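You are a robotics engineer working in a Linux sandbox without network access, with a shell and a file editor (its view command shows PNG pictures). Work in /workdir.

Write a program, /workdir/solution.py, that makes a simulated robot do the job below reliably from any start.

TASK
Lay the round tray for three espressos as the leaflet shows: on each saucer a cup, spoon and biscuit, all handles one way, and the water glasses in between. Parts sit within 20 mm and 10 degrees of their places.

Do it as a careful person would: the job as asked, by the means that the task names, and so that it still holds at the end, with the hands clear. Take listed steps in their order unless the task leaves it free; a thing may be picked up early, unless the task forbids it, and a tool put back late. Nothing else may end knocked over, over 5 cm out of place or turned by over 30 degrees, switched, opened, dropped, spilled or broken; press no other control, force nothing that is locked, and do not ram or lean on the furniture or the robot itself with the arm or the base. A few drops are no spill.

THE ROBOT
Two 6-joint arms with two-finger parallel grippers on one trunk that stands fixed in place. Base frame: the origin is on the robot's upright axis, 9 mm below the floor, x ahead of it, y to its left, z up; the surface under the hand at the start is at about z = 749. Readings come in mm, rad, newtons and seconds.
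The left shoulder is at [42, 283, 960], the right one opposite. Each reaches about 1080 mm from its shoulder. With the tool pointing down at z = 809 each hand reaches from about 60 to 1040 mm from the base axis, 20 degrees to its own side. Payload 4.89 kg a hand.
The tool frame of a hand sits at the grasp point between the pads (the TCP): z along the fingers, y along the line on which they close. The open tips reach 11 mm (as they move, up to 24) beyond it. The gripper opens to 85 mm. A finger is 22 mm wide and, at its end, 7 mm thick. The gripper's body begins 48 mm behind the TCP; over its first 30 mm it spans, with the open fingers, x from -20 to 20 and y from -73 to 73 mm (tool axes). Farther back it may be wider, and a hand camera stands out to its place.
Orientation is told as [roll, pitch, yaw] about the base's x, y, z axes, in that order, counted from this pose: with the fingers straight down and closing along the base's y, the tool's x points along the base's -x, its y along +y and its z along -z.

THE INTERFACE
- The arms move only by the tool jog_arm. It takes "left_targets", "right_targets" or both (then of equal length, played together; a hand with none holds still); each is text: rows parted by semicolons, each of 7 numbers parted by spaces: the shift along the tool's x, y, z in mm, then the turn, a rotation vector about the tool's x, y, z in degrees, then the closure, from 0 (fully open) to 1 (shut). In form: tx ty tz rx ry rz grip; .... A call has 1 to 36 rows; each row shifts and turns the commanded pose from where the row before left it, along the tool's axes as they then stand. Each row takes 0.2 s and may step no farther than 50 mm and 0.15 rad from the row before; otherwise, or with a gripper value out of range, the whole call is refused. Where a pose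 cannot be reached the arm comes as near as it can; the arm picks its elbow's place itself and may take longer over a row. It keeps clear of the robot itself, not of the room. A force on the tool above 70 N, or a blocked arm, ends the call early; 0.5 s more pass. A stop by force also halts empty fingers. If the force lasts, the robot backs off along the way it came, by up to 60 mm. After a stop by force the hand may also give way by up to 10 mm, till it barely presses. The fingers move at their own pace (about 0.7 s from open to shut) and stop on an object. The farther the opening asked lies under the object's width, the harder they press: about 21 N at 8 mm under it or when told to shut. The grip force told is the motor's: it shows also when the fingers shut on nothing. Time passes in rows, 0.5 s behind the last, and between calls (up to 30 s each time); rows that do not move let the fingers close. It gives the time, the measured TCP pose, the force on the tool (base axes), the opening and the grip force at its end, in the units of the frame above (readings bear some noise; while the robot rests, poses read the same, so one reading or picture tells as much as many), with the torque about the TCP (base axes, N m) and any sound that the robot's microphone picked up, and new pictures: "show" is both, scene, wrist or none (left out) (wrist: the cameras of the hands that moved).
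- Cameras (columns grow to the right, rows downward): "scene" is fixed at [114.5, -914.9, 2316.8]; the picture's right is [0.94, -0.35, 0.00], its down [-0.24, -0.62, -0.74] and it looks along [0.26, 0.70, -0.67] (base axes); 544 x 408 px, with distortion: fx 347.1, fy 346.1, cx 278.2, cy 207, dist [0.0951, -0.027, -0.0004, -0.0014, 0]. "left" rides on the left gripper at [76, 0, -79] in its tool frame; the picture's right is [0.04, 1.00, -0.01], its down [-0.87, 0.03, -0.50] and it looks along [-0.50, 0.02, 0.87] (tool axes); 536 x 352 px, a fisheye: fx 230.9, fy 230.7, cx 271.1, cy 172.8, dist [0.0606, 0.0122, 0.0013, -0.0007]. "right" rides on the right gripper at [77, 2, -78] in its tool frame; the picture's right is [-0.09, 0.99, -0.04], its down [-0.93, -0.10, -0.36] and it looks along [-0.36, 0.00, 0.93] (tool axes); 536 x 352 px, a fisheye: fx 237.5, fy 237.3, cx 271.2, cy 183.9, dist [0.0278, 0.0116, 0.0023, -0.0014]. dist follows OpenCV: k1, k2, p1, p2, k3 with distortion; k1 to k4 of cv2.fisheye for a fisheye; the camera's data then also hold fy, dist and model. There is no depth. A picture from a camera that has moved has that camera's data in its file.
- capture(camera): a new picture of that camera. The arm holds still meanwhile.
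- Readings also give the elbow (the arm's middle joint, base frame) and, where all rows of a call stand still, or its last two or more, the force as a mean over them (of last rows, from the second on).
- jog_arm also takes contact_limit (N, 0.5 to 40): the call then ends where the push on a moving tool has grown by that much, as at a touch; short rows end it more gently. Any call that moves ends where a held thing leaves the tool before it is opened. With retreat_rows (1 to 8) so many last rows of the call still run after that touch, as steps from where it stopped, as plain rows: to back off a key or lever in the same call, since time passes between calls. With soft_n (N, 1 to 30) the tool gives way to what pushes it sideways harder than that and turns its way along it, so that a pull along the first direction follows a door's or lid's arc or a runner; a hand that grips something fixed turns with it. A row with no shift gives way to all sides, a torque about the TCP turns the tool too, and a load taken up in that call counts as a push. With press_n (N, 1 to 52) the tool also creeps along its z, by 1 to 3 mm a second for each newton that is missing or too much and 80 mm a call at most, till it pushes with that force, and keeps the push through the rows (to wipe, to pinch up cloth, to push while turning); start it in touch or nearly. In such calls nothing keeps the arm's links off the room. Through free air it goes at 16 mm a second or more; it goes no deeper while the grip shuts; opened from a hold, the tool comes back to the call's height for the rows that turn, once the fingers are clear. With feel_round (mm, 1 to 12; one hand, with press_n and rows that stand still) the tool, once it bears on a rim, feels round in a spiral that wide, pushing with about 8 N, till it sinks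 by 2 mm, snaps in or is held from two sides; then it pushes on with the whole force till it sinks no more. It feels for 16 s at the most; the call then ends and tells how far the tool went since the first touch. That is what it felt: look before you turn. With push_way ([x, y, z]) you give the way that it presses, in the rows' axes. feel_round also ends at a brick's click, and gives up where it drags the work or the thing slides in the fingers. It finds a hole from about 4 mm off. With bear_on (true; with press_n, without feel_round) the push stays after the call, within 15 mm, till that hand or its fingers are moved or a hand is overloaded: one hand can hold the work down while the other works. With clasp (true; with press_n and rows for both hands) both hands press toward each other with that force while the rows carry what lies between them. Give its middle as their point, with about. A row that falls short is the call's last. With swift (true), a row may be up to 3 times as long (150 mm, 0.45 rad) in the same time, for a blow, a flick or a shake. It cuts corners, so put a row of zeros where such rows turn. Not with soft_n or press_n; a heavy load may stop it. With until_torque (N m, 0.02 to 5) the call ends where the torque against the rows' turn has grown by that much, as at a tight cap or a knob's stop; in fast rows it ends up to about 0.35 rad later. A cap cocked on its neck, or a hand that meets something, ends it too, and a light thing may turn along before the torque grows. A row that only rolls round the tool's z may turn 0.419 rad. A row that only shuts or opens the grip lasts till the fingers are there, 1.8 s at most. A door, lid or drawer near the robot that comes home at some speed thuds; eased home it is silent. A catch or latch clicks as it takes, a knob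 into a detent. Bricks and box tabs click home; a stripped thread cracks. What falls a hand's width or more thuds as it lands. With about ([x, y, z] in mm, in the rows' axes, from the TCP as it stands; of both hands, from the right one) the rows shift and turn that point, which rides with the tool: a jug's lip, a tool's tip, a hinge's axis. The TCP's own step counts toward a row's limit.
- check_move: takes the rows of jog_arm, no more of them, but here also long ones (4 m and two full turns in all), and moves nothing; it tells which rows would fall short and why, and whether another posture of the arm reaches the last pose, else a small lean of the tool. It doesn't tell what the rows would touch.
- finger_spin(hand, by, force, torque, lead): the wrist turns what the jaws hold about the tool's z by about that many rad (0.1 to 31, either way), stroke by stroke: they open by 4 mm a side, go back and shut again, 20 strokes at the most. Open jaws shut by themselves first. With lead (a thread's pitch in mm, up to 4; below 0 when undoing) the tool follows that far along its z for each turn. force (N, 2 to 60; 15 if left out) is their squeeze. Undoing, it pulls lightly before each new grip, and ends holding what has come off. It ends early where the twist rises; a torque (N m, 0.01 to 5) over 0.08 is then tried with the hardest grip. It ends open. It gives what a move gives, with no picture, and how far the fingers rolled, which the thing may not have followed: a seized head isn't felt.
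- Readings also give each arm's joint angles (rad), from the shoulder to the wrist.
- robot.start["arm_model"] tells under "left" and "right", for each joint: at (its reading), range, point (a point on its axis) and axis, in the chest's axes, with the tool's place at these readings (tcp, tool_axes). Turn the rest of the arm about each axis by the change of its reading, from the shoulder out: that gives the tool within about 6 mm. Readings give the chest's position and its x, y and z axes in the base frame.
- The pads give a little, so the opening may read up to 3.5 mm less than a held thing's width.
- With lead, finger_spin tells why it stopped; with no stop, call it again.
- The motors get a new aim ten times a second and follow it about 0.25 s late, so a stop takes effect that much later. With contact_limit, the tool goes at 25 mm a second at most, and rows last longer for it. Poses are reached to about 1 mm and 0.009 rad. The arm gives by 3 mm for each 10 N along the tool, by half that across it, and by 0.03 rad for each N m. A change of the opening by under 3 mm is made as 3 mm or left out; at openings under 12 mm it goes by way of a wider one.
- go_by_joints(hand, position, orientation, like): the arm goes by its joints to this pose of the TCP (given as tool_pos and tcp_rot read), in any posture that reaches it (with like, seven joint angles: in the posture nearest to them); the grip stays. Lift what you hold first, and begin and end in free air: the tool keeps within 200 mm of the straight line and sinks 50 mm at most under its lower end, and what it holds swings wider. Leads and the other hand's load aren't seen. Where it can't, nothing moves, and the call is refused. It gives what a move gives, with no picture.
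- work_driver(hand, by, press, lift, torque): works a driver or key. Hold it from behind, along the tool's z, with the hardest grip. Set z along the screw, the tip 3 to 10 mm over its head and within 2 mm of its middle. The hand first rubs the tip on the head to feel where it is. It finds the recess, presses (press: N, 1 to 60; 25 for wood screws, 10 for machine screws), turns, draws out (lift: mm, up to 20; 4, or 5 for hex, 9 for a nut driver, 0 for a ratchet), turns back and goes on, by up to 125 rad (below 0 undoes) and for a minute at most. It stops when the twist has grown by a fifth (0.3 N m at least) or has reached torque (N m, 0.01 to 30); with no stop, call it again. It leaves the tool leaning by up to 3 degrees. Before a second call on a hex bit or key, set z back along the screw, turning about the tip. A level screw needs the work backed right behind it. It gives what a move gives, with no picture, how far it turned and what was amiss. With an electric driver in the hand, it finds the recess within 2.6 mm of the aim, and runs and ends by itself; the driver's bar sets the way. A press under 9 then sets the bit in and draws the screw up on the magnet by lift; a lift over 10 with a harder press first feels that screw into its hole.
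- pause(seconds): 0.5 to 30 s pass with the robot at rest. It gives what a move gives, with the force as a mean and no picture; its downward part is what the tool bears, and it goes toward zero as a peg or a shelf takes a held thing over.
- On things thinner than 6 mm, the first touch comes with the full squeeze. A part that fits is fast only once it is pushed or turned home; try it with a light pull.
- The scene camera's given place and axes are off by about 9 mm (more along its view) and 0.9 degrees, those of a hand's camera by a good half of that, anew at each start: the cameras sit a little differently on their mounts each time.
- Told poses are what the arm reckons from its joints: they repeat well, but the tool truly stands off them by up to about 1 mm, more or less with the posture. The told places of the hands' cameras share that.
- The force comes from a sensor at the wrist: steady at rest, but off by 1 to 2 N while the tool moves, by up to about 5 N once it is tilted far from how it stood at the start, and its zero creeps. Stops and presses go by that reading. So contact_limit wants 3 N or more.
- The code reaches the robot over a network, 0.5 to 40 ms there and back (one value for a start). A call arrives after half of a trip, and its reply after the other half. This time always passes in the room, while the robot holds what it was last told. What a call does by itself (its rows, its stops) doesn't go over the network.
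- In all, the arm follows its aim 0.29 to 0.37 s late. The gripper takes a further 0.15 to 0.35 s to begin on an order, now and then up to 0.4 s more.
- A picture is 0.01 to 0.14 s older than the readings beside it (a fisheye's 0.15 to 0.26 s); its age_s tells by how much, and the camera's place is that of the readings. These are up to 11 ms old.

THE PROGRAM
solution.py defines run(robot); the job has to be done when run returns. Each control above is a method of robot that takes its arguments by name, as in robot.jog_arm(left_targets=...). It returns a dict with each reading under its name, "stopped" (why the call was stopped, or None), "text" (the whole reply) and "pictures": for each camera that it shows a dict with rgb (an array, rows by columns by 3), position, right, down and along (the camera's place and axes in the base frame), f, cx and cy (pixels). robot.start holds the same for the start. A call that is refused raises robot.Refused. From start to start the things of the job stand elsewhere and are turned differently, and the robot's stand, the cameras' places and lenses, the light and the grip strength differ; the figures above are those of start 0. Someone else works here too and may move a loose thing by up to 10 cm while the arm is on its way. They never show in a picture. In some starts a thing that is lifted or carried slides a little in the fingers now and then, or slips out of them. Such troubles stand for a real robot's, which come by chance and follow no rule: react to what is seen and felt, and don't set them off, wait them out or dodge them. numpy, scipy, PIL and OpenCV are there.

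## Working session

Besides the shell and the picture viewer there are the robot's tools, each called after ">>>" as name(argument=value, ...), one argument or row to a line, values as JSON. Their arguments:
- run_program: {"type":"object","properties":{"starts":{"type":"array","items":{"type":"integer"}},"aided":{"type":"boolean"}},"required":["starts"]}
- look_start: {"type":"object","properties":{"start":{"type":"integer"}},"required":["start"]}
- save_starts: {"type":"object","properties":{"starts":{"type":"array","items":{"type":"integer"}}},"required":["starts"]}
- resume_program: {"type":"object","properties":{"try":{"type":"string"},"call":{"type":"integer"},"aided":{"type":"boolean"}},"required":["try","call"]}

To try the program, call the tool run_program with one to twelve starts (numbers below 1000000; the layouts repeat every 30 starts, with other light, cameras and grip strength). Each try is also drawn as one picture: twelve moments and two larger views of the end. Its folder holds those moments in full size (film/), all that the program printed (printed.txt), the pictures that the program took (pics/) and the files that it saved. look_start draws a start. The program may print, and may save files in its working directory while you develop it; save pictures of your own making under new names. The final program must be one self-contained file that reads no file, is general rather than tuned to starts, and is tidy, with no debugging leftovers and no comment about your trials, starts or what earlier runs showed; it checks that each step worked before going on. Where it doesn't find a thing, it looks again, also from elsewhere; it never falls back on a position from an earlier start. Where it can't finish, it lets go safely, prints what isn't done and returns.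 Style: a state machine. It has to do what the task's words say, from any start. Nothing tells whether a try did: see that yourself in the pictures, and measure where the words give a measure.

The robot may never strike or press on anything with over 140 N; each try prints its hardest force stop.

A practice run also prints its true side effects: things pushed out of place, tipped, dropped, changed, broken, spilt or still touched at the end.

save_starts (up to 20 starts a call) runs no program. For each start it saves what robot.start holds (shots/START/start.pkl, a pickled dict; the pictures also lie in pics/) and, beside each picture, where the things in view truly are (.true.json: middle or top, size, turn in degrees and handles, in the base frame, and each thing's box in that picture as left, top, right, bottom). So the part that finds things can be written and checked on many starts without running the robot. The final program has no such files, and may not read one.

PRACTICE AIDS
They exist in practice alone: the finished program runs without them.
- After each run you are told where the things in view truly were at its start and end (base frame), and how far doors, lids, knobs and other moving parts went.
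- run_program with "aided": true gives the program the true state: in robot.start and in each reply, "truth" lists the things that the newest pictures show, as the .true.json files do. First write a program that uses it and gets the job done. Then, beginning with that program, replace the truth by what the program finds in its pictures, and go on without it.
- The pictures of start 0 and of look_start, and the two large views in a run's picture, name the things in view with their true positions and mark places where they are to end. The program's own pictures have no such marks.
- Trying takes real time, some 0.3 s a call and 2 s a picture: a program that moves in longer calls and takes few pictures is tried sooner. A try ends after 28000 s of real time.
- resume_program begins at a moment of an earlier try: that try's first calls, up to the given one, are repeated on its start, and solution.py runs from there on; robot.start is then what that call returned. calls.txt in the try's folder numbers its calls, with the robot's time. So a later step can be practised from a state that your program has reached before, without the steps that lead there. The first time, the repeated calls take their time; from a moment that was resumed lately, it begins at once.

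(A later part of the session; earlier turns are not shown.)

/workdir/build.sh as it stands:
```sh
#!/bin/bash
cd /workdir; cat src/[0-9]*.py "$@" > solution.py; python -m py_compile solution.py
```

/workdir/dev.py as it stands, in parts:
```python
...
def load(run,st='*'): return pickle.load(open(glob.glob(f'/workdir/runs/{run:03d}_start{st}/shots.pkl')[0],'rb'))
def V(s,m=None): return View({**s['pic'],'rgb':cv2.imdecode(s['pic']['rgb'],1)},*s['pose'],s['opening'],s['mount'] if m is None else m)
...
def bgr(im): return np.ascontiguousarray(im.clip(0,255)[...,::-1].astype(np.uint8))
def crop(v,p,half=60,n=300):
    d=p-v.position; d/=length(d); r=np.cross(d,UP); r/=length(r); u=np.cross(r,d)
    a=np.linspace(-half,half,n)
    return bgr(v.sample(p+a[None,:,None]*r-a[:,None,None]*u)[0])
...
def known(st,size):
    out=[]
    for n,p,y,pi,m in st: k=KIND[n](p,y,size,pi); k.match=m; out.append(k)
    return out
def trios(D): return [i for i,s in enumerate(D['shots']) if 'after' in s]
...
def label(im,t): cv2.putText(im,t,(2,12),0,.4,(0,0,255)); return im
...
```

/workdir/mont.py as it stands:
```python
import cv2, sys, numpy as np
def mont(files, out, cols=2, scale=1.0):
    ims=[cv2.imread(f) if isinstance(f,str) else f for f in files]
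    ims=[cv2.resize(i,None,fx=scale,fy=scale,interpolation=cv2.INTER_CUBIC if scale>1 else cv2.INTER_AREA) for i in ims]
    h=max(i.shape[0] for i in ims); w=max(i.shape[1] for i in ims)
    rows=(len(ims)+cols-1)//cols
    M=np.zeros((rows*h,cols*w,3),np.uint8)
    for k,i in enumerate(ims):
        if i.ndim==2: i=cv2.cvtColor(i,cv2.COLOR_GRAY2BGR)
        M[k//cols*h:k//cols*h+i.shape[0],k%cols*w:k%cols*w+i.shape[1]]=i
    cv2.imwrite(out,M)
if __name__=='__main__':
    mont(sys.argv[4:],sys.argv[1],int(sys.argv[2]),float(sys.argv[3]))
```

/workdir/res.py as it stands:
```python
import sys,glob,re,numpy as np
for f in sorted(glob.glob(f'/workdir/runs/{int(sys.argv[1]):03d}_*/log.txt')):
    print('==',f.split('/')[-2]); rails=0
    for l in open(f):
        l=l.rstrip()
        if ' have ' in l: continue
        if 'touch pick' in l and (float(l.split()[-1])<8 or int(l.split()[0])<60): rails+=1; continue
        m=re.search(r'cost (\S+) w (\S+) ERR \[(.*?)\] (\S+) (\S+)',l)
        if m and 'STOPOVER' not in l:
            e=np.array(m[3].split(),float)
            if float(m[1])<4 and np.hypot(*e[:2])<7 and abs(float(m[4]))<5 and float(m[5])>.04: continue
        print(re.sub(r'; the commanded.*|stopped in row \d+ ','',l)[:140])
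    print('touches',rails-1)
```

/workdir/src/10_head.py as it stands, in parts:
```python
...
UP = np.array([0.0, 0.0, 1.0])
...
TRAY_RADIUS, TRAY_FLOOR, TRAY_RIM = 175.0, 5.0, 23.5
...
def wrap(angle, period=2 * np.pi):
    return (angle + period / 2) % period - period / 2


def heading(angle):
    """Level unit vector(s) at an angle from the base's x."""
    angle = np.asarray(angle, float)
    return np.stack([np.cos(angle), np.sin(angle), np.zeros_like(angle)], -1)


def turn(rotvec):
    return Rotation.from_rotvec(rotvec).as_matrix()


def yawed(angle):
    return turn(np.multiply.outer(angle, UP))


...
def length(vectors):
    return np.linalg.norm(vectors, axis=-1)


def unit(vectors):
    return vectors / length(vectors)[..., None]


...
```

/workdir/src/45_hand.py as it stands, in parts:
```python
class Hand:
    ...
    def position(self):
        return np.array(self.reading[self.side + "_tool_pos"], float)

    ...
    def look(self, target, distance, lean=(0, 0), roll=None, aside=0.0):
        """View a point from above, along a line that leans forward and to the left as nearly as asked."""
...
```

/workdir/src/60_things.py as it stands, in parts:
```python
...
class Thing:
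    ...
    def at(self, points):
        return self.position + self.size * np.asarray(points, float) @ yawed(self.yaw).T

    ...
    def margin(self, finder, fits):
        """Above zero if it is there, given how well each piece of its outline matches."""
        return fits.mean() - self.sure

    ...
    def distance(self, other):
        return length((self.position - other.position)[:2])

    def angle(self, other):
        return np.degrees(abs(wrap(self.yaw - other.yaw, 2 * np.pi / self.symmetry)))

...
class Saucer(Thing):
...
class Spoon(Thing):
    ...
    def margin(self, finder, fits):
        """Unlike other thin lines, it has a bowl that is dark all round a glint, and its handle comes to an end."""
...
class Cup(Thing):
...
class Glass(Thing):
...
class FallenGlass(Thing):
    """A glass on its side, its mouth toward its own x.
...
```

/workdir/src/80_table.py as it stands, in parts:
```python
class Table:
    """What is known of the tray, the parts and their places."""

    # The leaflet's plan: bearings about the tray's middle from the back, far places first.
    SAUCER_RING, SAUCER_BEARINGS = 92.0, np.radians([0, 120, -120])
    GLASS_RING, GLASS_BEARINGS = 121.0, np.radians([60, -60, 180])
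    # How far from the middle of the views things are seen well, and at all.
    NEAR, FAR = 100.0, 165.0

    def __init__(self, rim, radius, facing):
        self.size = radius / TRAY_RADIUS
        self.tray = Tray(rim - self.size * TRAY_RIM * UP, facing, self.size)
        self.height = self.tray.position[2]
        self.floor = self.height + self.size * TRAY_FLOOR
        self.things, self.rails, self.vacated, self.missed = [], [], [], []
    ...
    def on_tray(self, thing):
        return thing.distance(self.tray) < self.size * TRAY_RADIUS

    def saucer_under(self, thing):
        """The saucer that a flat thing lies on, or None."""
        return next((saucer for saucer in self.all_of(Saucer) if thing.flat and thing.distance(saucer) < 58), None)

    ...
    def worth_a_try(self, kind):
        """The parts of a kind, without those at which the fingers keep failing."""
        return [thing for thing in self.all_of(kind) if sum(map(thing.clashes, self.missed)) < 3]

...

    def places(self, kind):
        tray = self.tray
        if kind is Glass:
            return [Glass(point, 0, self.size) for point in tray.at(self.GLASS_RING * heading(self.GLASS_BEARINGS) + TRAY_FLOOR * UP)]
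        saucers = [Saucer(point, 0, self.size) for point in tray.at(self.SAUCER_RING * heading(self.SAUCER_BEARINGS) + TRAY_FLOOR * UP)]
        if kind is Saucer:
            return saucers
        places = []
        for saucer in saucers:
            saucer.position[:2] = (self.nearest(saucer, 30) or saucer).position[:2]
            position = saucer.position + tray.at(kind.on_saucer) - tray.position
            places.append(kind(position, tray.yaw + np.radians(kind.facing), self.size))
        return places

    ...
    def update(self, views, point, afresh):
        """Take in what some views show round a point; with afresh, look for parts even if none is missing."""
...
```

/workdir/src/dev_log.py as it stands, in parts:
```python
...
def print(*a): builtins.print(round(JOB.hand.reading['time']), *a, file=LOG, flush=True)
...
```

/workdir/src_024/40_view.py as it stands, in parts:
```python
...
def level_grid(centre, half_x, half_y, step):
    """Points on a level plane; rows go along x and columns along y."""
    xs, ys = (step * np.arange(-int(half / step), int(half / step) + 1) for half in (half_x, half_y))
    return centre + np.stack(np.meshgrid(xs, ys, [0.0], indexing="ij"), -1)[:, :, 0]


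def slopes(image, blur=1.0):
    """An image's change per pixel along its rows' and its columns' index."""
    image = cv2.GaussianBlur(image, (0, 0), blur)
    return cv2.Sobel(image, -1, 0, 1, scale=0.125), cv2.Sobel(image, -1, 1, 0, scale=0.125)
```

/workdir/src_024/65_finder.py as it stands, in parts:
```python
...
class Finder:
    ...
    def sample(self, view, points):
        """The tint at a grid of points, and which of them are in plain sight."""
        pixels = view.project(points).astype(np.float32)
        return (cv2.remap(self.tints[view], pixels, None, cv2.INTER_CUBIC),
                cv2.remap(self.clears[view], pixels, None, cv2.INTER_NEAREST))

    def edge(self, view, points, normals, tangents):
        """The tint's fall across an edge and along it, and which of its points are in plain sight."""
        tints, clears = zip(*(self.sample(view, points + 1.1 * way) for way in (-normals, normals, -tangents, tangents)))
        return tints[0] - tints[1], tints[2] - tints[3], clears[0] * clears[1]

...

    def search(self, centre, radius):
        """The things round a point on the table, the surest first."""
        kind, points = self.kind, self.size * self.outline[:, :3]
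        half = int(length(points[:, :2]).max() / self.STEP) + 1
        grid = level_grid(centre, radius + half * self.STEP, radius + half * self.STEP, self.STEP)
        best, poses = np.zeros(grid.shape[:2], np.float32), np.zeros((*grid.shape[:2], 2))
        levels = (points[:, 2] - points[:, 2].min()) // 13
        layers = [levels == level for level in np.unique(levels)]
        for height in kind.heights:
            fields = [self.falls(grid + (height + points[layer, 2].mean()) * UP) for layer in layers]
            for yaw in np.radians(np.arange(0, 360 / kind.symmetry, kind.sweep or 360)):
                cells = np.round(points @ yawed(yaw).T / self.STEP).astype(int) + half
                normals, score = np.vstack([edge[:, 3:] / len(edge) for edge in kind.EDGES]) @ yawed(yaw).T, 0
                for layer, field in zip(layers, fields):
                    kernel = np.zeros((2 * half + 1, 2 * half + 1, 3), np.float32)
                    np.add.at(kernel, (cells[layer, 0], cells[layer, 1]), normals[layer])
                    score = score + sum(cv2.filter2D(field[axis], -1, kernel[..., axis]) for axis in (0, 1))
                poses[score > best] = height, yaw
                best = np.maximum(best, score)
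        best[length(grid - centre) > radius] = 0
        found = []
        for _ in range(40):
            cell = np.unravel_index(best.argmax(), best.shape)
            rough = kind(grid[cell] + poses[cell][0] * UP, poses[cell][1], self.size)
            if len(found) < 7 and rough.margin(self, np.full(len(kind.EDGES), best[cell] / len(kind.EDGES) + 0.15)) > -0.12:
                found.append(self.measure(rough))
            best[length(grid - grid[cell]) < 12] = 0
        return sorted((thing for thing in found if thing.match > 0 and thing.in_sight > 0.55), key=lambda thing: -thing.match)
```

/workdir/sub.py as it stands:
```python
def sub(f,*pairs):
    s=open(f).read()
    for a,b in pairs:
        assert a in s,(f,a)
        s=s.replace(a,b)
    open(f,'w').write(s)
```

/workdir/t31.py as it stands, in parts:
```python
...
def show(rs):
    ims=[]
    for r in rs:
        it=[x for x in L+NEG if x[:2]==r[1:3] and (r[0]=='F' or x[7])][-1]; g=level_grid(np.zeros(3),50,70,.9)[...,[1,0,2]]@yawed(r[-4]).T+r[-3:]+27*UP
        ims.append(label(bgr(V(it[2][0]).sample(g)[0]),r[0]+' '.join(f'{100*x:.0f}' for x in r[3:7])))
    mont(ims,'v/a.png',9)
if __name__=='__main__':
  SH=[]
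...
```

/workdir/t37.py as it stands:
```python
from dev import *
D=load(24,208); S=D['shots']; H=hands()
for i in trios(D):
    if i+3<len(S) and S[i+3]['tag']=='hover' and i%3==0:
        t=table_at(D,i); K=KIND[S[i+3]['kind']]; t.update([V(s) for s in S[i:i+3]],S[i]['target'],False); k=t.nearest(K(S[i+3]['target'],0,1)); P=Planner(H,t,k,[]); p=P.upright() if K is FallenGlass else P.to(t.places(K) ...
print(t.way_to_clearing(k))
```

```bash
cd /workdir && ./build.sh && grep -c "drag\|clearing" solution.py; wc -l solution.py; awk 'length>120{print FILENAME":"FNR": "$0}' src/[0-9]*.py; python -m pyflakes solution.py 2>&1 | head -3
```

```text
0
1364 solution.py
src/60_things.py:160:         return isinstance(other, Spoon) and (bowls < self.apart or self.distance(other) < 30 and self.angle(other) > 165)
src/60_things.py:185:     HANDLE = np.array([(36.6 + 9.8 * np.cos(angle), 0, 35.5 + 11.8 * np.sin(angle)) for angle in np.linspace(-1.75, 1.9, 24)])
src/65_finder.py:31:         tints, clears = zip(*(self.sample(view, points + 1.1 * way) for way in (-normals, normals, -tangents, tangents)))
src/65_finder.py:65:         rivals = [self.kind(thing.position, thing.yaw + angle, self.size, thing.pitch) for angle in np.radians(thing.rivals)]
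src/65_finder.py:78:                 across, along, clear = self.edge(view, points + self.size * Cup.HANDLE_RADIUS * side, side, np.cross(rays, side))
src/65_finder.py:117:             if len(found) < 7 and rough.margin(self, np.full(len(kind.EDGES), best[cell] / len(kind.EDGES) + 0.15)) > -0.12:
src/65_finder.py:120:         return sorted((thing for thing in found if thing.match > 0 and thing.in_sight > 0.55), key=lambda thing: -thing.match)
src/80_table.py:34:         if place.tall and any(isinstance(thing, (Spoon, Biscuit)) and thing.distance(place) < 24 for thing in self.things):
src/80_table.py:47:         return thing.flat and self.on_tray(thing) and thing.position[2] < self.floor + 7 and not self.saucer_under(thing)
src/80_table.py:68:         distances = {thing: min(map(thing.distance, poses)) for thing in self.things if thing.tall and thing not in poses}
src/80_table.py:90:             return [Glass(point, 0, self.size) for point in tray.at(self.GLASS_RING * heading(self.GLASS_BEARINGS) + TRAY_FLOOR * UP)]
src/80_table.py:91:         saucers = [Saucer(point, 0, self.size) for point in tray.at(self.SAUCER_RING * heading(self.SAUCER_BEARINGS) + TRAY_FLOOR * UP)]
src/80_table.py:113:             cost += 5 * np.maximum(self.size * Saucer.span + 2 - length((outlines - saucer.position)[..., :2]).min(1), 0)
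src/80_table.py:172:                 if found.in_sight > 0.6 and (found.likeness < other.faint or other is thing and found.distance(other) > 6):
src/90_job.py:89:             return self.stand_up if isinstance(self.place, Glass) and self.table.worth_a_try(FallenGlass) else self.search
src/90_job.py:261:         self.table.update([first] + [hand.look(target, distance, lean) for lean in ((lower, 0), (-0.09, -side))], target, afresh)
python3.13: No module named pyflakes
```

```bash
cd /workdir && python - <<'E'
from sub import sub
sub('src/60_things.py',
("        return isinstance(other, Spoon) and (bowls < self.apart or self.distance(other) < 30 and self.angle(other) > 165)",
 "        reversed_twin = self.distance(other) < 30 and self.angle(other) > 165\n        return isinstance(other, Spoon) and (bowls < self.apart or reversed_twin)"),
("35.5 + 11.8 * np.sin(angle)) for angle","35.5 + 11.8 * np.sin(angle))\n                       for angle"))
sub('src/65_finder.py',
("        tints, clears = zip(*(self.sample(view, points + 1.1 * way) for way in (-normals, normals, -tangents, tangents)))",
 "        ways = -normals, normals, -tangents, tangents\n        tints, clears = zip(*(self.sample(view, points + 1.1 * way) for way in ways))"),
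("        rivals = [self.kind(thing.position, thing.yaw + angle, self.size, thing.pitch) for angle in np.radians(thing.rivals)]",
 "        yaws = thing.yaw + np.radians(thing.rivals)\n        rivals = [self.kind(thing.position, yaw, self.size, thing.pitch) for yaw in yaws]"),
("                across, along, clear = self.edge(view, points + self.size * Cup.HANDLE_RADIUS * side, side, np.cross(rays, side))",
 "                outline = points + self.size * Cup.HANDLE_RADIUS * side\n                across, along, clear = self.edge(view, outline, side, np.cross(rays, side))"),
("            if len(found) < 7 and rough.margin(self, np.full(len(kind.EDGES), best[cell] / len(kind.EDGES) + 0.15)) > -0.12:",
 "            hoped_fits = np.full(len(kind.EDGES), best[cell] / len(kind.EDGES) + 0.15)\n            if len(found) < 7 and rough.margin(self, hoped_fits) > -0.12:"),
("        return sorted((thing for thing in found if thing.match > 0 and thing.in_sight > 0.55), key=lambda thing: -thing.match)",
 "        found.sort(key=lambda thing: -thing.match)\n        return [thing for thing in found if thing.match > 0 and thing.in_sight > 0.55]"))
sub('src/80_table.py',
("any(isinstance(thing, (Spoon, Biscuit)) and thing.distance(place) < 24","any(thing.flat and thing.distance(place) < 24"),
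("        return thing.flat and self.on_tray(thing) and thing.position[2] < self.floor + 7 and not self.saucer_under(thing)",
 "        low = thing.position[2] < self.floor + 7\n        return thing.flat and low and self.on_tray(thing) and not self.saucer_under(thing)"),
("        distances = {thing: min(map(thing.distance, poses)) for thing in self.things if thing.tall and thing not in poses}",
 "        others = [thing for thing in self.things if thing.tall and thing not in poses]\n        distances = {thing: min(map(thing.distance, poses)) for thing in others}"),
("""    def places(self, kind):
        tray = self.tray
        if kind is Glass:
            return [Glass(point, 0, self.size) for point in tray.at(self.GLASS_RING * heading(self.GLASS_BEARINGS) + TRAY_FLOOR * UP)]
        saucers = [Saucer(point, 0, self.size) for point in tray.at(self.SAUCER_RING * heading(self.SAUCER_BEARINGS) + TRAY_FLOOR * UP)]
        if kind is Saucer:
            return saucers
        places = []
        for saucer in saucers:
""",'''    def places(self, kind):
        """Where the parts of a kind belong; those on a saucer go by where it really stands."""
        tray, places = self.tray, []
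        if kind in self.LEAFLET:
            return [kind(point, 0, self.size) for point in tray.at(self.LEAFLET[kind] + TRAY_FLOOR * UP)]
        for saucer in self.places(Saucer):
'''),
("""    # The leaflet's plan: bearings about the tray's middle from the back, far places first.
    SAUCER_RING, SAUCER_BEARINGS = 92.0, np.radians([0, 120, -120])
    GLASS_RING, GLASS_BEARINGS = 121.0, np.radians([60, -60, 180])
""","""    # The leaflet's plan: radii and bearings about the tray's middle, from the back; far places first.
    LEAFLET = {Saucer: 92 * heading(np.radians([0, 120, -120])), Glass: 121 * heading(np.radians([60, -60, 180]))}
"""),
("            cost += 5 * np.maximum(self.size * Saucer.span + 2 - length((outlines - saucer.position)[..., :2]).min(1), 0)",
 "            nearest = length((outlines - saucer.position)[..., :2]).min(1)\n            cost += 5 * np.maximum(self.size * Saucer.span + 2 - nearest, 0)"),
("                if found.in_sight > 0.6 and (found.likeness < other.faint or other is thing and found.distance(other) > 6):",
 "                shifted = other is thing and found.distance(other) > 6\n                if found.in_sight > 0.6 and (shifted or found.likeness < other.faint):"))
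sub('src/90_job.py',
("            return self.stand_up if isinstance(self.place, Glass) and self.table.worth_a_try(FallenGlass) else self.search",
 "            fallen = isinstance(self.place, Glass) and self.table.worth_a_try(FallenGlass)\n            return self.stand_up if fallen else self.search"),
("        self.table.update([first] + [hand.look(target, distance, lean) for lean in ((lower, 0), (-0.09, -side))], target, afresh)",
 "        others = [hand.look(target, distance, lean) for lean in ((lower, 0), (-0.09, -side))]\n        self.table.update([first, *others], target, afresh)"))
s=open('src/10_head.py').read()
open('src/10_head.py','w').write('''"""Lays a round tray for three espressos: saucers, spoons, biscuits, cups, then water glasses.

The hand cameras are calibrated on the tray's rim and find the parts by their outlines. Each part is
looked at, taken, carried, set down and measured; what is missing or out of place is laid again.
Lengths are in mm and angles in radians unless said otherwise.
"""
'''+s)
E
./build.sh src/dev_log.py; awk 'length>120{print FILENAME":"FNR}' src/[0-9]*.py; sed -i '$d' t37.py; python t37.py
```

```text
saucer 0.9 True; spoon 1.6 True; glass 0.0 True; cup 0.0 True; glass 0.0 True; fallen glass 0.3 True; glass 0.0 True; glass 0.0 True; 
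```

>>> run_program(
  starts=[217,218,219,220,221,222,223,224],
)

```text
start 217: the program ran to its end; ended at 972 s after 470 calls; force stops 0; side effects: none; picture: runs/028_start217/film.png
truly, at the start (base frame, mm): round bar tray middle [787.0, 146.0, 756.0], turned -80.0 degrees; small saucer middle [631.0, 535.0, 761.0], turned 50.0 degrees; demitasse cup middle [1016.0, -22.0, 781.0], turned 44.0 degrees; demitasse spoon middle [776.0, -168.0, 765.0], turned 112.0 degrees; wrapped ginger biscuit middle [823.0, -287.0, 766.0], turned 23.0 degrees; small water glass middle [916.0, -79.0, 792.0], turned -82.0 degrees; small saucer middle [723.0, 401.0, 761.0], turned 82.0 degrees; demitasse cup middle [1036.0, -126.0, 781.0], turned -170.0 degrees; demitasse spoon middle [816.0, -152.0, 765.0], turned 108.0 degrees; wrapped ginger biscuit middle [877.0, -265.0, 766.0], turned 112.0 degrees; small water glass middle [930.0, -166.0, 792.0], turned 147.0 degrees; small saucer middle [846.0, 519.0, 761.0], turned 14.0 degrees; demitasse cup middle [1057.0, -221.0, 781.0], turned 157.0 degrees; demitasse spoon middle [856.0, -136.0, 765.0], turned 112.0 degrees; wrapped ginger biscuit middle [931.0, -244.0, 766.0], turned 110.0 degrees; small water glass middle [841.0, 405.0, 791.0], turned -170.0 degrees
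truly, at the end (base frame, mm): round bar tray middle [787.0, 146.0, 756.0], turned -80.0 degrees; small saucer middle [888.0, 162.0, 757.0], turned 19.0 degrees; demitasse cup middle [890.0, 150.0, 788.0], turned -80.0 degrees; demitasse spoon middle [931.0, 166.0, 771.0], turned 97.0 degrees; wrapped ginger biscuit middle [679.0, 218.0, 767.0], turned 98.0 degrees; small water glass middle [657.0, 124.0, 787.0], turned -73.0 degrees; small saucer middle [725.0, 225.0, 757.0], turned 99.0 degrees; demitasse cup middle [727.0, 214.0, 788.0], turned -84.0 degrees; demitasse spoon middle [767.0, 229.0, 771.0], turned 97.0 degrees; wrapped ginger biscuit middle [843.0, 155.0, 767.0], turned 96.0 degrees; small water glass middle [867.0, 43.0, 787.0], turned 141.0 degrees; small saucer middle [752.0, 51.0, 757.0], turned 23.0 degrees; demitasse cup middle [754.0, 40.0, 788.0], turned -81.0 degrees; demitasse spoon middle [793.0, 51.0, 770.0], turned 100.0 degrees; wrapped ginger biscuit middle [706.0, 45.0, 767.0], turned 104.0 degrees; small water glass middle [833.0, 266.0, 787.0], turned -177.0 degrees

start 218: the program ran to its end; ended at 909 s after 488 calls; force stops 0; side effects: none; picture: runs/028_start218/film.png
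truly, at the start (base frame, mm): round bar tray middle [793.0, -73.0, 755.0], turned -86.0 degrees; small saucer middle [780.0, 320.0, 761.0], turned -33.0 degrees; demitasse cup middle [954.0, -403.0, 778.0], turned 38.0 degrees; demitasse spoon middle [688.0, -396.0, 765.0], turned 79.0 degrees; wrapped ginger biscuit middle [651.0, -521.0, 765.0], turned 168.0 degrees; small water glass middle [844.0, -372.0, 787.0], turned 90.0 degrees; small saucer middle [864.0, 196.0, 761.0], turned 85.0 degrees; demitasse cup middle [963.0, -491.0, 778.0], turned -90.0 degrees; demitasse spoon middle [738.0, -400.0, 765.0], turned 69.0 degrees; wrapped ginger biscuit middle [724.0, -535.0, 765.0], turned -179.0 degrees; small water glass middle [859.0, -455.0, 787.0], turned -125.0 degrees; small saucer middle [987.0, 275.0, 761.0], turned 61.0 degrees; demitasse cup middle [919.0, -568.0, 778.0], turned -68.0 degrees; demitasse spoon middle [787.0, -417.0, 765.0], turned 77.0 degrees; wrapped ginger biscuit middle [784.0, -547.0, 765.0], turned 79.0 degrees; small water glass middle [961.0, 108.0, 788.0], turned -3.0 degrees
truly, at the end (base frame, mm): round bar tray middle [793.0, -73.0, 755.0], turned -86.0 degrees; small saucer middle [768.0, 8.0, 756.0], turned -50.0 degrees; demitasse cup middle [768.0, -1.0, 784.0], turned -100.0 degrees; demitasse spoon middle [802.0, -3.0, 768.0], turned 77.0 degrees; wrapped ginger biscuit middle [696.0, -128.0, 765.0], turned -102.0 degrees; small water glass middle [868.0, 11.0, 783.0], turned 129.0 degrees; small saucer middle [736.0, -137.0, 756.0], turned 94.0 degrees; demitasse cup middle [736.0, -146.0, 784.0], turned -101.0 degrees; demitasse spoon middle [914.0, -100.0, 768.0], turned 76.0 degrees; wrapped ginger biscuit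 middle [726.0, 17.0, 766.0], turned -102.0 degrees; small water glass middle [828.0, -182.0, 783.0], turned -102.0 degrees; small saucer middle [878.0, -90.0, 756.0], turned 53.0 degrees; demitasse cup middle [876.0, -101.0, 784.0], turned -101.0 degrees; demitasse spoon middle [766.0, -149.0, 767.0], turned 82.0 degrees; wrapped ginger biscuit middle [838.0, -81.0, 765.0], turned 78.0 degrees; small water glass middle [683.0, -51.0, 783.0], turned -26.0 degrees

start 219: the program ran to its end; ended at 863 s after 458 calls; force stops 0; side effects: none; picture: runs/028_start219/film.png
truly, at the start (base frame, mm): round bar tray middle [798.0, -114.0, 749.0], turned -104.0 degrees; small saucer middle [787.0, 334.0, 755.0], turned -27.0 degrees; demitasse cup middle [976.0, -389.0, 774.0], turned 16.0 degrees; demitasse spoon middle [706.0, -390.0, 758.0], turned 91.0 degrees; wrapped ginger biscuit middle [685.0, -510.0, 758.0], turned 93.0 degrees; small water glass middle [887.0, -371.0, 784.0], turned -112.0 degrees; small saucer middle [835.0, 198.0, 755.0], turned 28.0 degrees; demitasse cup middle [952.0, -475.0, 774.0], turned 6.0 degrees; demitasse spoon middle [754.0, -415.0, 755.0], turned 70.0 degrees; wrapped ginger biscuit middle [748.0, -515.0, 758.0], turned -101.0 degrees; small water glass middle [862.0, -453.0, 784.0], turned -154.0 degrees; small saucer middle [967.0, 276.0, 755.0], turned -68.0 degrees; demitasse cup middle [897.0, -558.0, 774.0], turned -159.0 degrees; demitasse spoon middle [797.0, -418.0, 757.0], turned 77.0 degrees; wrapped ginger biscuit middle [814.0, -517.0, 758.0], turned 83.0 degrees; small water glass middle [986.0, 169.0, 784.0], turned -141.0 degrees
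truly, at the end (base frame, mm): round bar tray middle [798.0, -114.0, 749.0], turned -104.0 degrees; small saucer middle [893.0, -133.0, 750.0], turned -47.0 degrees; demitasse cup middle [734.0, -197.0, 781.0], turned -103.0 degrees; demitasse spoon middle [931.0, -145.0, 763.0], turned 80.0 degrees; wrapped ginger biscuit middle [724.0, -12.0, 760.0], turned 85.0 degrees; small water glass middle [841.0, -233.0, 780.0], turned -97.0 degrees; small saucer middle [767.0, -21.0, 750.0], turned 29.0 degrees; demitasse cup middle [765.0, -32.0, 781.0], turned -99.0 degrees; demitasse spoon middle [807.0, -31.0, 764.0], turned 79.0 degrees; wrapped ginger biscuit middle [849.0, -124.0, 760.0], turned -103.0 degrees; small water glass middle [880.0, -18.0, 780.0], turned -147.0 degrees; small saucer middle [736.0, -187.0, 750.0], turned -59.0 degrees; demitasse cup middle [891.0, -145.0, 781.0], turned -103.0 degrees; demitasse spoon middle [777.0, -198.0, 764.0], turned 78.0 degrees; wrapped ginger biscuit middle [691.0, -178.0, 760.0], turned 79.0 degrees; small water glass middle [672.0, -90.0, 780.0], turned -156.0 degrees

start 220: the program ran to its end; ended at 899 s after 464 calls; force stops 0; side effects: none; picture: runs/028_start220/film.png
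truly, at the start (base frame, mm): round bar tray middle [783.0, 87.0, 759.0], turned -81.0 degrees; small saucer middle [591.0, 448.0, 765.0], turned -160.0 degrees; demitasse cup middle [976.0, -91.0, 783.0], turned 131.0 degrees; demitasse spoon middle [769.0, -209.0, 771.0], turned 111.0 degrees; wrapped ginger biscuit middle [812.0, -322.0, 771.0], turned 111.0 degrees; small water glass middle [916.0, -105.0, 793.0], turned -47.0 degrees; small saucer middle [713.0, 337.0, 765.0], turned -23.0 degrees; demitasse cup middle [997.0, -163.0, 783.0], turned 24.0 degrees; demitasse spoon middle [799.0, -191.0, 771.0], turned 104.0 degrees; wrapped ginger biscuit middle [863.0, -302.0, 771.0], turned 111.0 degrees; small water glass middle [938.0, -215.0, 793.0], turned 125.0 degrees; small saucer middle [806.0, 493.0, 765.0], turned -27.0 degrees; demitasse cup middle [1020.0, -228.0, 783.0], turned 153.0 degrees; demitasse spoon middle [846.0, -180.0, 771.0], turned 111.0 degrees; wrapped ginger biscuit middle [915.0, -282.0, 771.0], turned 116.0 degrees; small water glass middle [844.0, 358.0, 792.0], turned 16.0 degrees
truly, at the end (base frame, mm): round bar tray middle [783.0, 87.0, 759.0], turned -81.0 degrees; small saucer middle [747.0, 9.0, 760.0], turned 140.0 degrees; demitasse cup middle [749.0, -1.0, 788.0], turned -83.0 degrees; demitasse spoon middle [907.0, 99.0, 773.0], turned 94.0 degrees; wrapped ginger biscuit middle [693.0, 154.0, 769.0], turned 99.0 degrees; small water glass middle [669.0, 74.0, 787.0], turned -32.0 degrees; small saucer middle [732.0, 157.0, 760.0], turned -15.0 degrees; demitasse cup middle [735.0, 148.0, 788.0], turned -80.0 degrees; demitasse spoon middle [770.0, 158.0, 772.0], turned 95.0 degrees; wrapped ginger biscuit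 middle [828.0, 92.0, 769.0], turned 98.0 degrees; small water glass middle [852.0, -6.0, 787.0], turned 140.0 degrees; small saucer middle [869.0, 96.0, 760.0], turned -36.0 degrees; demitasse cup middle [871.0, 85.0, 788.0], turned -82.0 degrees; demitasse spoon middle [783.0, 9.0, 772.0], turned 97.0 degrees; wrapped ginger biscuit middle [708.0, 4.0, 769.0], turned 99.0 degrees; small water glass middle [828.0, 193.0, 787.0], turned 1.0 degrees

start 221: the program ran to its end; ended at 882 s after 462 calls; force stops 0; side effects: none; picture: runs/028_start221/film.png
truly, at the start (base frame, mm): round bar tray middle [806.0, -134.0, 752.0], turned -91.0 degrees; small saucer middle [803.0, 283.0, 759.0], turned 54.0 degrees; demitasse cup middle [957.0, -450.0, 776.0], turned -75.0 degrees; demitasse spoon middle [696.0, -389.0, 761.0], turned 70.0 degrees; wrapped ginger biscuit middle [657.0, -498.0, 762.0], turned 70.0 degrees; small water glass middle [874.0, -417.0, 786.0], turned 77.0 degrees; small saucer middle [878.0, 129.0, 759.0], turned 136.0 degrees; demitasse cup middle [941.0, -520.0, 776.0], turned -28.0 degrees; demitasse spoon middle [729.0, -408.0, 761.0], turned 71.0 degrees; wrapped ginger biscuit middle [712.0, -518.0, 762.0], turned -19.0 degrees; small water glass middle [845.0, -479.0, 786.0], turned 145.0 degrees; small saucer middle [1015.0, 249.0, 759.0], turned 68.0 degrees; demitasse cup middle [882.0, -608.0, 776.0], turned 118.0 degrees; demitasse spoon middle [787.0, -422.0, 761.0], turned 87.0 degrees; wrapped ginger biscuit middle [767.0, -538.0, 762.0], turned 70.0 degrees; small water glass middle [1000.0, 99.0, 788.0], turned -38.0 degrees
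truly, at the end (base frame, mm): round bar tray middle [806.0, -134.0, 752.0], turned -91.0 degrees; small saucer middle [777.0, -45.0, 754.0], turned 31.0 degrees; demitasse cup middle [775.0, -56.0, 783.0], turned -100.0 degrees; demitasse spoon middle [935.0, -163.0, 766.0], turned 77.0 degrees; wrapped ginger biscuit middle [733.0, -37.0, 763.0], turned 77.0 degrees; small water glass middle [888.0, -43.0, 782.0], turned 64.0 degrees; small saucer middle [746.0, -203.0, 754.0], turned 99.0 degrees; demitasse cup middle [744.0, -213.0, 783.0], turned -101.0 degrees; demitasse spoon middle [815.0, -56.0, 766.0], turned 78.0 degrees; wrapped ginger biscuit middle [703.0, -194.0, 763.0], turned 80.0 degrees; small water glass middle [846.0, -250.0, 782.0], turned 159.0 degrees; small saucer middle [897.0, -152.0, 754.0], turned 59.0 degrees; demitasse cup middle [897.0, -163.0, 783.0], turned -101.0 degrees; demitasse spoon middle [783.0, -216.0, 766.0], turned 78.0 degrees; wrapped ginger biscuit middle [855.0, -144.0, 763.0], turned 78.0 degrees; small water glass middle [685.0, -110.0, 782.0], turned -46.0 degrees

start 222: the program ran to its end; ended at 1034 s after 529 calls; force stops 0; side effects: none; picture: runs/028_start222/film.png
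truly, at the start (base frame, mm): round bar tray middle [786.0, -55.0, 753.0], turned -73.0 degrees; small saucer middle [673.0, 337.0, 759.0], turned 152.0 degrees; demitasse cup middle [965.0, -301.0, 779.0], turned 78.0 degrees; demitasse spoon middle [702.0, -357.0, 764.0], turned 88.0 degrees; wrapped ginger biscuit middle [697.0, -488.0, 764.0], turned 88.0 degrees; small water glass middle [858.0, -327.0, 790.0], turned 135.0 degrees; small saucer middle [804.0, 229.0, 759.0], turned -43.0 degrees; demitasse cup middle [987.0, -410.0, 779.0], turned 163.0 degrees; demitasse spoon middle [748.0, -358.0, 764.0], turned 88.0 degrees; wrapped ginger biscuit middle [760.0, -490.0, 764.0], turned 88.0 degrees; small water glass middle [892.0, -410.0, 790.0], turned 116.0 degrees; small saucer middle [911.0, 341.0, 759.0], turned 37.0 degrees; demitasse cup middle [950.0, -503.0, 779.0], turned -55.0 degrees; demitasse spoon middle [795.0, -360.0, 764.0], turned 88.0 degrees; wrapped ginger biscuit middle [823.0, -492.0, 764.0], turned 88.0 degrees; small water glass middle [940.0, 185.0, 790.0], turned 30.0 degrees
truly, at the end (base frame, mm): round bar tray middle [786.0, -55.0, 753.0], turned -73.0 degrees; small saucer middle [885.0, -59.0, 754.0], turned 121.0 degrees; demitasse cup middle [739.0, 21.0, 786.0], turned -92.0 degrees; demitasse spoon middle [927.0, -63.0, 768.0], turned 85.0 degrees; wrapped ginger biscuit middle [689.0, -137.0, 764.0], turned 89.0 degrees; small water glass middle [656.0, -50.0, 785.0], turned 158.0 degrees; small saucer middle [740.0, 33.0, 754.0], turned -34.0 degrees; demitasse cup middle [735.0, -150.0, 786.0], turned -90.0 degrees; demitasse spoon middle [782.0, 29.0, 768.0], turned 86.0 degrees; wrapped ginger biscuit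 middle [694.0, 35.0, 765.0], turned 89.0 degrees; small water glass middle [847.0, -171.0, 785.0], turned 131.0 degrees; small saucer middle [735.0, -138.0, 754.0], turned 52.0 degrees; demitasse cup middle [886.0, -71.0, 786.0], turned -92.0 degrees; demitasse spoon middle [775.0, -145.0, 768.0], turned 89.0 degrees; wrapped ginger biscuit middle [840.0, -57.0, 764.0], turned 88.0 degrees; small water glass middle [856.0, 55.0, 785.0], turned 23.0 degrees

start 223: the program ran to its end; ended at 2614 s after 1293 calls; force stops 0; side effects: trio cup was dropped, not set down; picture: runs/028_start223/film.png
truly, at the start (base frame, mm): round bar tray middle [797.0, 37.0, 749.0], turned -71.0 degrees; small saucer middle [620.0, 412.0, 755.0], turned -49.0 degrees; demitasse cup middle [1021.0, -164.0, 774.0], turned -10.0 degrees; demitasse spoon middle [777.0, -285.0, 759.0], turned 129.0 degrees; wrapped ginger biscuit middle [817.0, -407.0, 759.0], turned -162.0 degrees; small water glass middle [940.0, -189.0, 785.0], turned 87.0 degrees; small saucer middle [739.0, 302.0, 755.0], turned -103.0 degrees; demitasse cup middle [1071.0, -248.0, 774.0], turned -48.0 degrees; demitasse spoon middle [815.0, -278.0, 758.0], turned 113.0 degrees; wrapped ginger biscuit middle [876.0, -388.0, 759.0], turned 108.0 degrees; small water glass middle [955.0, -266.0, 785.0], turned -25.0 degrees; small saucer middle [815.0, 459.0, 755.0], turned 39.0 degrees; demitasse cup middle [1084.0, -320.0, 774.0], turned 16.0 degrees; demitasse spoon middle [855.0, -257.0, 759.0], turned 116.0 degrees; wrapped ginger biscuit middle [935.0, -368.0, 759.0], turned -70.0 degrees; small water glass middle [852.0, 347.0, 785.0], turned -48.0 degrees
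truly, at the end (base frame, mm): round bar tray middle [797.0, 37.0, 749.0], turned -71.0 degrees; small saucer middle [893.0, 49.0, 750.0], turned -72.0 degrees; demitasse cup middle [1058.0, -121.0, 766.0], turned -16.0 degrees; demitasse spoon middle [933.0, 50.0, 763.0], turned 99.0 degrees; wrapped ginger biscuit middle [716.0, -62.0, 760.0], turned -80.0 degrees; small water glass middle [668.0, 18.0, 781.0], turned 102.0 degrees; small saucer middle [736.0, 116.0, 750.0], turned -95.0 degrees; demitasse cup middle [894.0, 37.0, 782.0], turned -83.0 degrees; demitasse spoon middle [776.0, 119.0, 764.0], turned 96.0 degrees; wrapped ginger biscuit middle [849.0, 42.0, 760.0], turned 97.0 degrees; small water glass middle [876.0, -65.0, 781.0], turned 11.0 degrees; small saucer middle [760.0, -56.0, 750.0], turned 46.0 degrees; demitasse cup middle [901.0, -206.0, 768.0], turned 95.0 degrees; demitasse spoon middle [801.0, -53.0, 764.0], turned 96.0 degrees; wrapped ginger biscuit middle [690.0, 107.0, 760.0], turned -81.0 degrees; small water glass middle [844.0, 157.0, 781.0], turned -62.0 degrees

start 224: the program ran to its end; ended at 937 s after 494 calls; force stops 0; side effects: none; picture: runs/028_start224/film.png
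truly, at the start (base frame, mm): round bar tray middle [857.0, -163.0, 760.0], turned -99.0 degrees; small saucer middle [804.0, 264.0, 766.0], turned -39.0 degrees; demitasse cup middle [995.0, -448.0, 785.0], turned -66.0 degrees; demitasse spoon middle [716.0, -429.0, 768.0], turned 87.0 degrees; wrapped ginger biscuit middle [691.0, -526.0, 770.0], turned -107.0 degrees; small water glass middle [897.0, -417.0, 796.0], turned -126.0 degrees; small saucer middle [876.0, 125.0, 766.0], turned 144.0 degrees; demitasse cup middle [959.0, -545.0, 785.0], turned -65.0 degrees; demitasse spoon middle [760.0, -448.0, 767.0], turned 69.0 degrees; wrapped ginger biscuit middle [751.0, -544.0, 770.0], turned -107.0 degrees; small water glass middle [863.0, -512.0, 796.0], turned -120.0 degrees; small saucer middle [978.0, 225.0, 766.0], turned 83.0 degrees; demitasse cup middle [939.0, -624.0, 785.0], turned -72.0 degrees; demitasse spoon middle [820.0, -460.0, 768.0], turned 81.0 degrees; wrapped ginger biscuit middle [819.0, -574.0, 770.0], turned 83.0 degrees; small water glass middle [985.0, 83.0, 796.0], turned 151.0 degrees
truly, at the end (base frame, mm): round bar tray middle [857.0, -163.0, 760.0], turned -99.0 degrees; small saucer middle [826.0, -72.0, 762.0], turned -61.0 degrees; demitasse cup middle [791.0, -252.0, 793.0], turned -100.0 degrees; demitasse spoon middle [991.0, -197.0, 774.0], turned 81.0 degrees; wrapped ginger biscuit middle [781.0, -63.0, 772.0], turned -98.0 degrees; small water glass middle [899.0, -285.0, 791.0], turned -119.0 degrees; small saucer middle [954.0, -180.0, 762.0], turned 106.0 degrees; demitasse cup middle [824.0, -82.0, 793.0], turned -99.0 degrees; demitasse spoon middle [859.0, -87.0, 773.0], turned 83.0 degrees; wrapped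 ginger biscuit middle [909.0, -172.0, 771.0], turned -99.0 degrees; small water glass middle [941.0, -66.0, 791.0], turned -89.0 degrees; small saucer middle [795.0, -241.0, 762.0], turned 93.0 degrees; demitasse cup middle [951.0, -192.0, 793.0], turned -102.0 degrees; demitasse spoon middle [834.0, -252.0, 775.0], turned 78.0 degrees; wrapped ginger biscuit middle [750.0, -233.0, 771.0], turned 82.0 degrees; small water glass middle [731.0, -141.0, 791.0], turned 150.0 degrees
```

```bash
cd /workdir && ls runs | tail -2; python res.py 28
```

```text
028_start223
028_start224
== 028_start217
468 biscuit 0 right cost 4.1 w 0.0 ERR [ 3.3  0.4 -6. ] -1.3 0.33
566 biscuit 2 right cost 4.5 w 0.0 ERR [ 1.7  0.9 -5.6] 5.2 0.35
629 cup STOPOVER right cost 2.2 w 0.8 ERR [ 0.8  0.5 -1.1] 0.0 0.31
670    touch put 3.3
972 END cpu 124 heading 8.8
touches 0
== 028_start218
461 spoon 2 right cost 2.7 w 2.3 ERR [-5.2 -3.2 -1.5] 8.6 0.35
653    touch put 0.4
674    gone 118 biscuit [ 998.2 -392.   748.2]
909 END cpu 136 heading -12.2
touches 1
== 028_start219
531 biscuit 1 right cost 3.5 w 0.1 ERR [ 4.2  0.8 -5.1] 6.8 0.31
863 END cpu 130 heading -10.8
touches 2
== 028_start220
339 spoon 0 left cost 0.9 w -0.3 ERR [-1.3 -1.9 -1. ] 9.0 0.28
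899 END cpu 113 heading 6.4
touches 0
== 028_start221
408    gone 67 spoon [ 785.4 -213.6  760.9]
408    new 67 spoon [ 777.3 -214.8  758.8] 0.36
408 spoon 2 right cost 1.1 w -0.3 ERR [-7.7 -2.8 -2.1] 11.4 0.36
882 END cpu 113 heading -11.4
touches 0
== 028_start222
1034 END cpu 196 heading -2.2
touches 0
== 028_start223
200    changed 38 saucer
657    STOP (right hand): the held thing left the tool
657 carry: the right hand did not arrive: (right hand): the held thing left the tool
673    gone 112 cup [1062.3 -240.4  744.5]
673    new 112 cup [1032.5 -238.1  745.6] 0.32
687    changed 115 cup
728    STOP (right hand): the held thing left the tool
728 carry: the right hand did not arrive: (right hand): the held thing left the tool
788 cup STOPOVER right cost 3.2 w 0.7 ERR [-0.5  0.3  1.1] 2.0 0.34
2493    STOP (right hand): the held thing left the tool
2493 carry: the right hand did not arrive: (right hand): the held thing left the tool
2501    new 529 glass [ 954.1 -269.5  744.4] 0.44
2614 Not done: the cup is missing or out of place at 2 of its 3 places.
2614 END cpu 885 heading 8.0
touches 0
== 028_start224
326    gone 53 spoon [ 716.  -430.1  765. ]
326    new 53 spoon [ 712.1 -445.7  763.1] 0.24
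347    touch put 2.9
358    gone 57 spoon [ 996.3 -192.1  770.4]
358    new 57 spoon [ 991.5 -198.6  768.6] 0.36
358 spoon 0 right cost 1.0 w -0.5 ERR [-3.5 -7.3 -1.8] 5.1 0.36
437    touch pick 8.2
476    gone 79 spoon [ 836.7 -252.7  770.4]
476    new 79 spoon [ 828.2 -255.7  769. ] 0.34
476 spoon 2 right cost 4.7 w 1.1 ERR [-7.8 -4.6 -1.4] 19.2 0.34
518    gone 89 biscuit [ 678.6 -552.1  752.5]
937 END cpu 135 heading -10.8
touches 3
```

```bash
cd /workdir && rm -rf src_028 && cp -r src src_028; cat > t39.py <<'E'
from dev import *
ims=[]; C=[]
def near(D,c,after,n):
    S=D['shots']; ii=sorted([i for i in trios(D) if S[i]['time']>after],key=lambda i:length(S[i]['target'][:2]-c[:2])); out=[]
    for i in ii:
        if all(length(S[i]['target']-S[j]['target'])>5 for j in out) and length(S[i]['target'][:2]-c[:2])<150: out.append(i)
    return out[:n]
for run,st,c,yaw,after in ((28,223,[1058,-121,766],-16,730),(28,223,[901,-206,768],95,730),(23,216,[943,-539,780],172,1060)):
    D=load(run,st); S=D['shots']; c=np.array(c,float)
    for n,i in enumerate(near(D,c,after,3)):
        C.append((st,i,S[i:i+3],D['tray'],c)); print(st,i,round(length(S[i]['target'][:2]-c[:2])),c[2]-D['tray'][0][2],D['tray'][2],[(t['centre'],t['tilt'],t['size']) for t in S[i]['truth'] or [] if 'cup' in t['name'] and t['tilt']>20])
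        if n==0: ims+=[label(crop(V(s),c,70,260),f'{st} {i}') for s in S[i:i+3]]
for l in pickle.load(open('v/L.pkl','rb')):
    if 'cup' in l[4]: c=np.array(l[7]['centre'],float); C.append((*l[:4],c)); print(l[0],l[1],c[2]-l[3][0][2],l[7]['tilt'],l[7]['size']); ims+=[crop(V(s),c,70,260) for s in l[2]]
pickle.dump(C,open('v/C.pkl','wb')); mont(ims,'v/a.png',6)
E
python t39.py
```

```text
223 152 49 30.826108173149237 1.0711255088230234 []
223 123 68 30.826108173149237 1.0711255088230234 []
223 126 120 30.826108173149237 1.0711255088230234 []
223 539 42 32.82610817314924 1.0711255088230234 []
223 529 80 32.82610817314924 1.0711255088230234 []
223 143 92 32.82610817314924 1.0711255088230234 []
216 249 55 31.34806636302983 1.0183648623763328 [([947.0, -538.0, 781.0], 79, [82.0, 58.0, 55.0])]
216 331 132 31.34806636302983 1.0183648623763328 [([943.0, -539.0, 780.0], 78, [82.0, 58.0, 55.0])]
207 29 23.011391596499607 78 [85.0, 60.0, 57.0]
213 77 31.916131135317414 78 [81.0, 58.0, 55.0]
```

View /workdir/v/a.png

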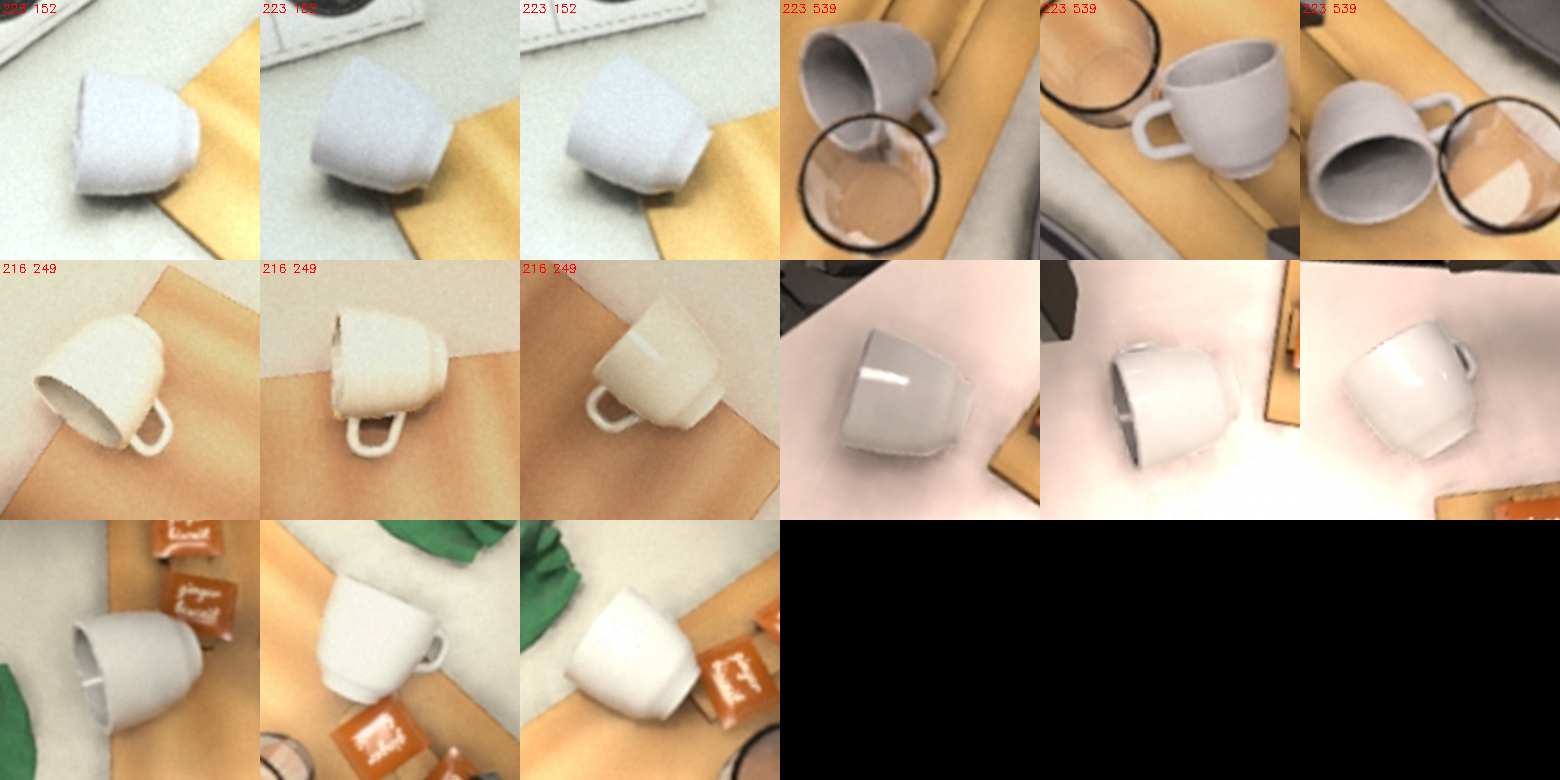

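```bash
cd /workdir && cat > t40.py <<'E'
from t15 import *
C=pickle.load(open('v/C.pkl','rb')); L=[l for l in pickle.load(open('v/L.pkl','rb')) if 'glass' in l[4]]
def outline(heights,radii,foot,tipping):
    levels,spokes=np.linspace(1,heights[-1]-2,20),heading(np.pi+np.linspace(-1.1,1.1,14)); r=np.interp(levels,heights,radii); P=[]
    for way in(1,-1):
        P.append(np.hstack([foot+np.column_stack([0*r,way*r,levels])@tipping.T,unit(np.column_stack([-np.gradient(r,levels),way+0*r,0*r]))]))
    for end in(-1,0): P.append(np.hstack([foot+(radii[end]*spokes+heights[end]*UP)@tipping.T,np.tile([1,0,0],(14,1))]))
    return P
class FC(FallenGlass):
    name='fallen cup'; FOOT,TIPPING=np.array([-27,0,22]),turn([0,np.radians(80),0]); sure=.2; contrast=float(os.environ.get('CT',.01))
    EDGES=outline([0,5,14,28,55],[17,18,24,27.5,29],FOOT,TIPPING)
    @classmethod
    def tint(cls,rgb): return cv2.GaussianBlur(np.log(rgb+12),(0,0),float(os.environ.get('BL',1.0)))
    def margin(self,finder,fits): self.parts=fits; return fits.mean()-self.sure
class FG(FC):
    name='fallen glass'; EDGES=outline([0,13,74],[20,24.7,27],FallenGlass.FOOT,FallenGlass.TIPPING)
class LF(Finder):
    def edge(self,*a):
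        across,along,clear=super().edge(*a); return length(across)-length(along),length(along),clear
    def falls(self,grid):
        field,count=0,0
        for view in self.views:
            tint,clear=self.sample(view,grid); x,y=slopes(tint,.6); z=((x+1j*y)**2).sum(-1); z=z*clear/(np.sqrt(np.abs(z))+.25*self.kind.contrast)**2
            field,count=field+np.float32([z.real,z.imag]),count+clear
        return field/np.maximum(count,.6*len(self.views))
src=open('src/65_finder.py').read(); src=src[src.index('    def search'):].replace("np.vstack([edge[:, 3:] / len(edge) for edge in kind.EDGES]) @ yawed(yaw).T","np.vstack([heading(2*(yaw+np.arctan2(edge[:,4],edge[:,3]))) / len(edge) for edge in kind.EDGES])")
exec('class LF(LF):\n'+src)
NEG=[]
for st in range(217,225):
    D=load(28,st); S=D['shots']
    for i in [i for i in trios(D) if S[i]['time']>560][:6:2]: NEG.append((st,i,S[i:i+3],D['tray'],None))
def job(a):
    (st,i,ss,tray,c),K=a; kn=[k for k in known(ss[0]['after'],tray[2]) if c is None or length((k.position-c)[:2])>50] if c is None or st in(223,216) else []
    vs=[V(s) for s in ss]; out=[]; at=ss[0]['target'] if c is None or K is FC else c+[10,10,0]
    for k in LF(K,tray[2],vs).search(np.append(at[:2],tray[0][2]),150):
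        if any(map(k.clashes,kn)) or k.position[2]<tray[0][2]-5: continue
        kn.append(k); lab='T' if c is not None and length((k.position-c)[:2])<30 else 'F'
        g=level_grid(np.zeros(3),45,55,.8)[...,[1,0,2]]@yawed(k.yaw).T+k.position+28*UP
        out.append((lab,k.likeness,label(bgr(vs[0].sample(g)[0]),lab+' '.join(f'{100*x:.0f}' for x in (k.likeness,*k.parts))),k.position[2]-tray[0][2],k.yaw))
    if c is not None and not any(o[0]=='T' for o in out): print('MISS',st,i)
    return out
if __name__=='__main__':
    K=eval(sys.argv[1]); data=C if K is FC else [(*l[:4],np.array(l[7]['centre'],float)) for l in L]
    with Pool(2) as p: RR=p.map(job,[(c,K) for c in data+NEG])
    R=sum(RR,[]); T=[r for r in R if r[0]=='T']; F=sorted([r for r in R if r[0]=='F'],key=lambda r:-r[1])
    print(np.array([(r[1],r[3]) for r in T]).T,np.array([r[1] for r in F[:12]]),sep='\n')
    if K is FG: print([round(np.degrees(wrap(r[4]-l[6]))) for rr,l in zip(RR,L) for r in rr if r[0]=='T'])
    mont([r[2] for r in T[:10]+F[:10]],'v/a.png',10)
E
time python t40.py FC
```

```text
MISS 223 539
MISS 223 529
MISS 223 143
[[ 0.53  0.6   0.57  0.56  0.37  0.49  0.71]
 [ 6.25  6.75  6.75  8.25 10.14 -2.39 11.64]]
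[0.52 0.49 0.47 0.47 0.47 0.46 0.46 0.45 0.44 0.43 0.43 0.42]
real	1m14.474s
user	2m12.488s
sys	0m1.783s
```

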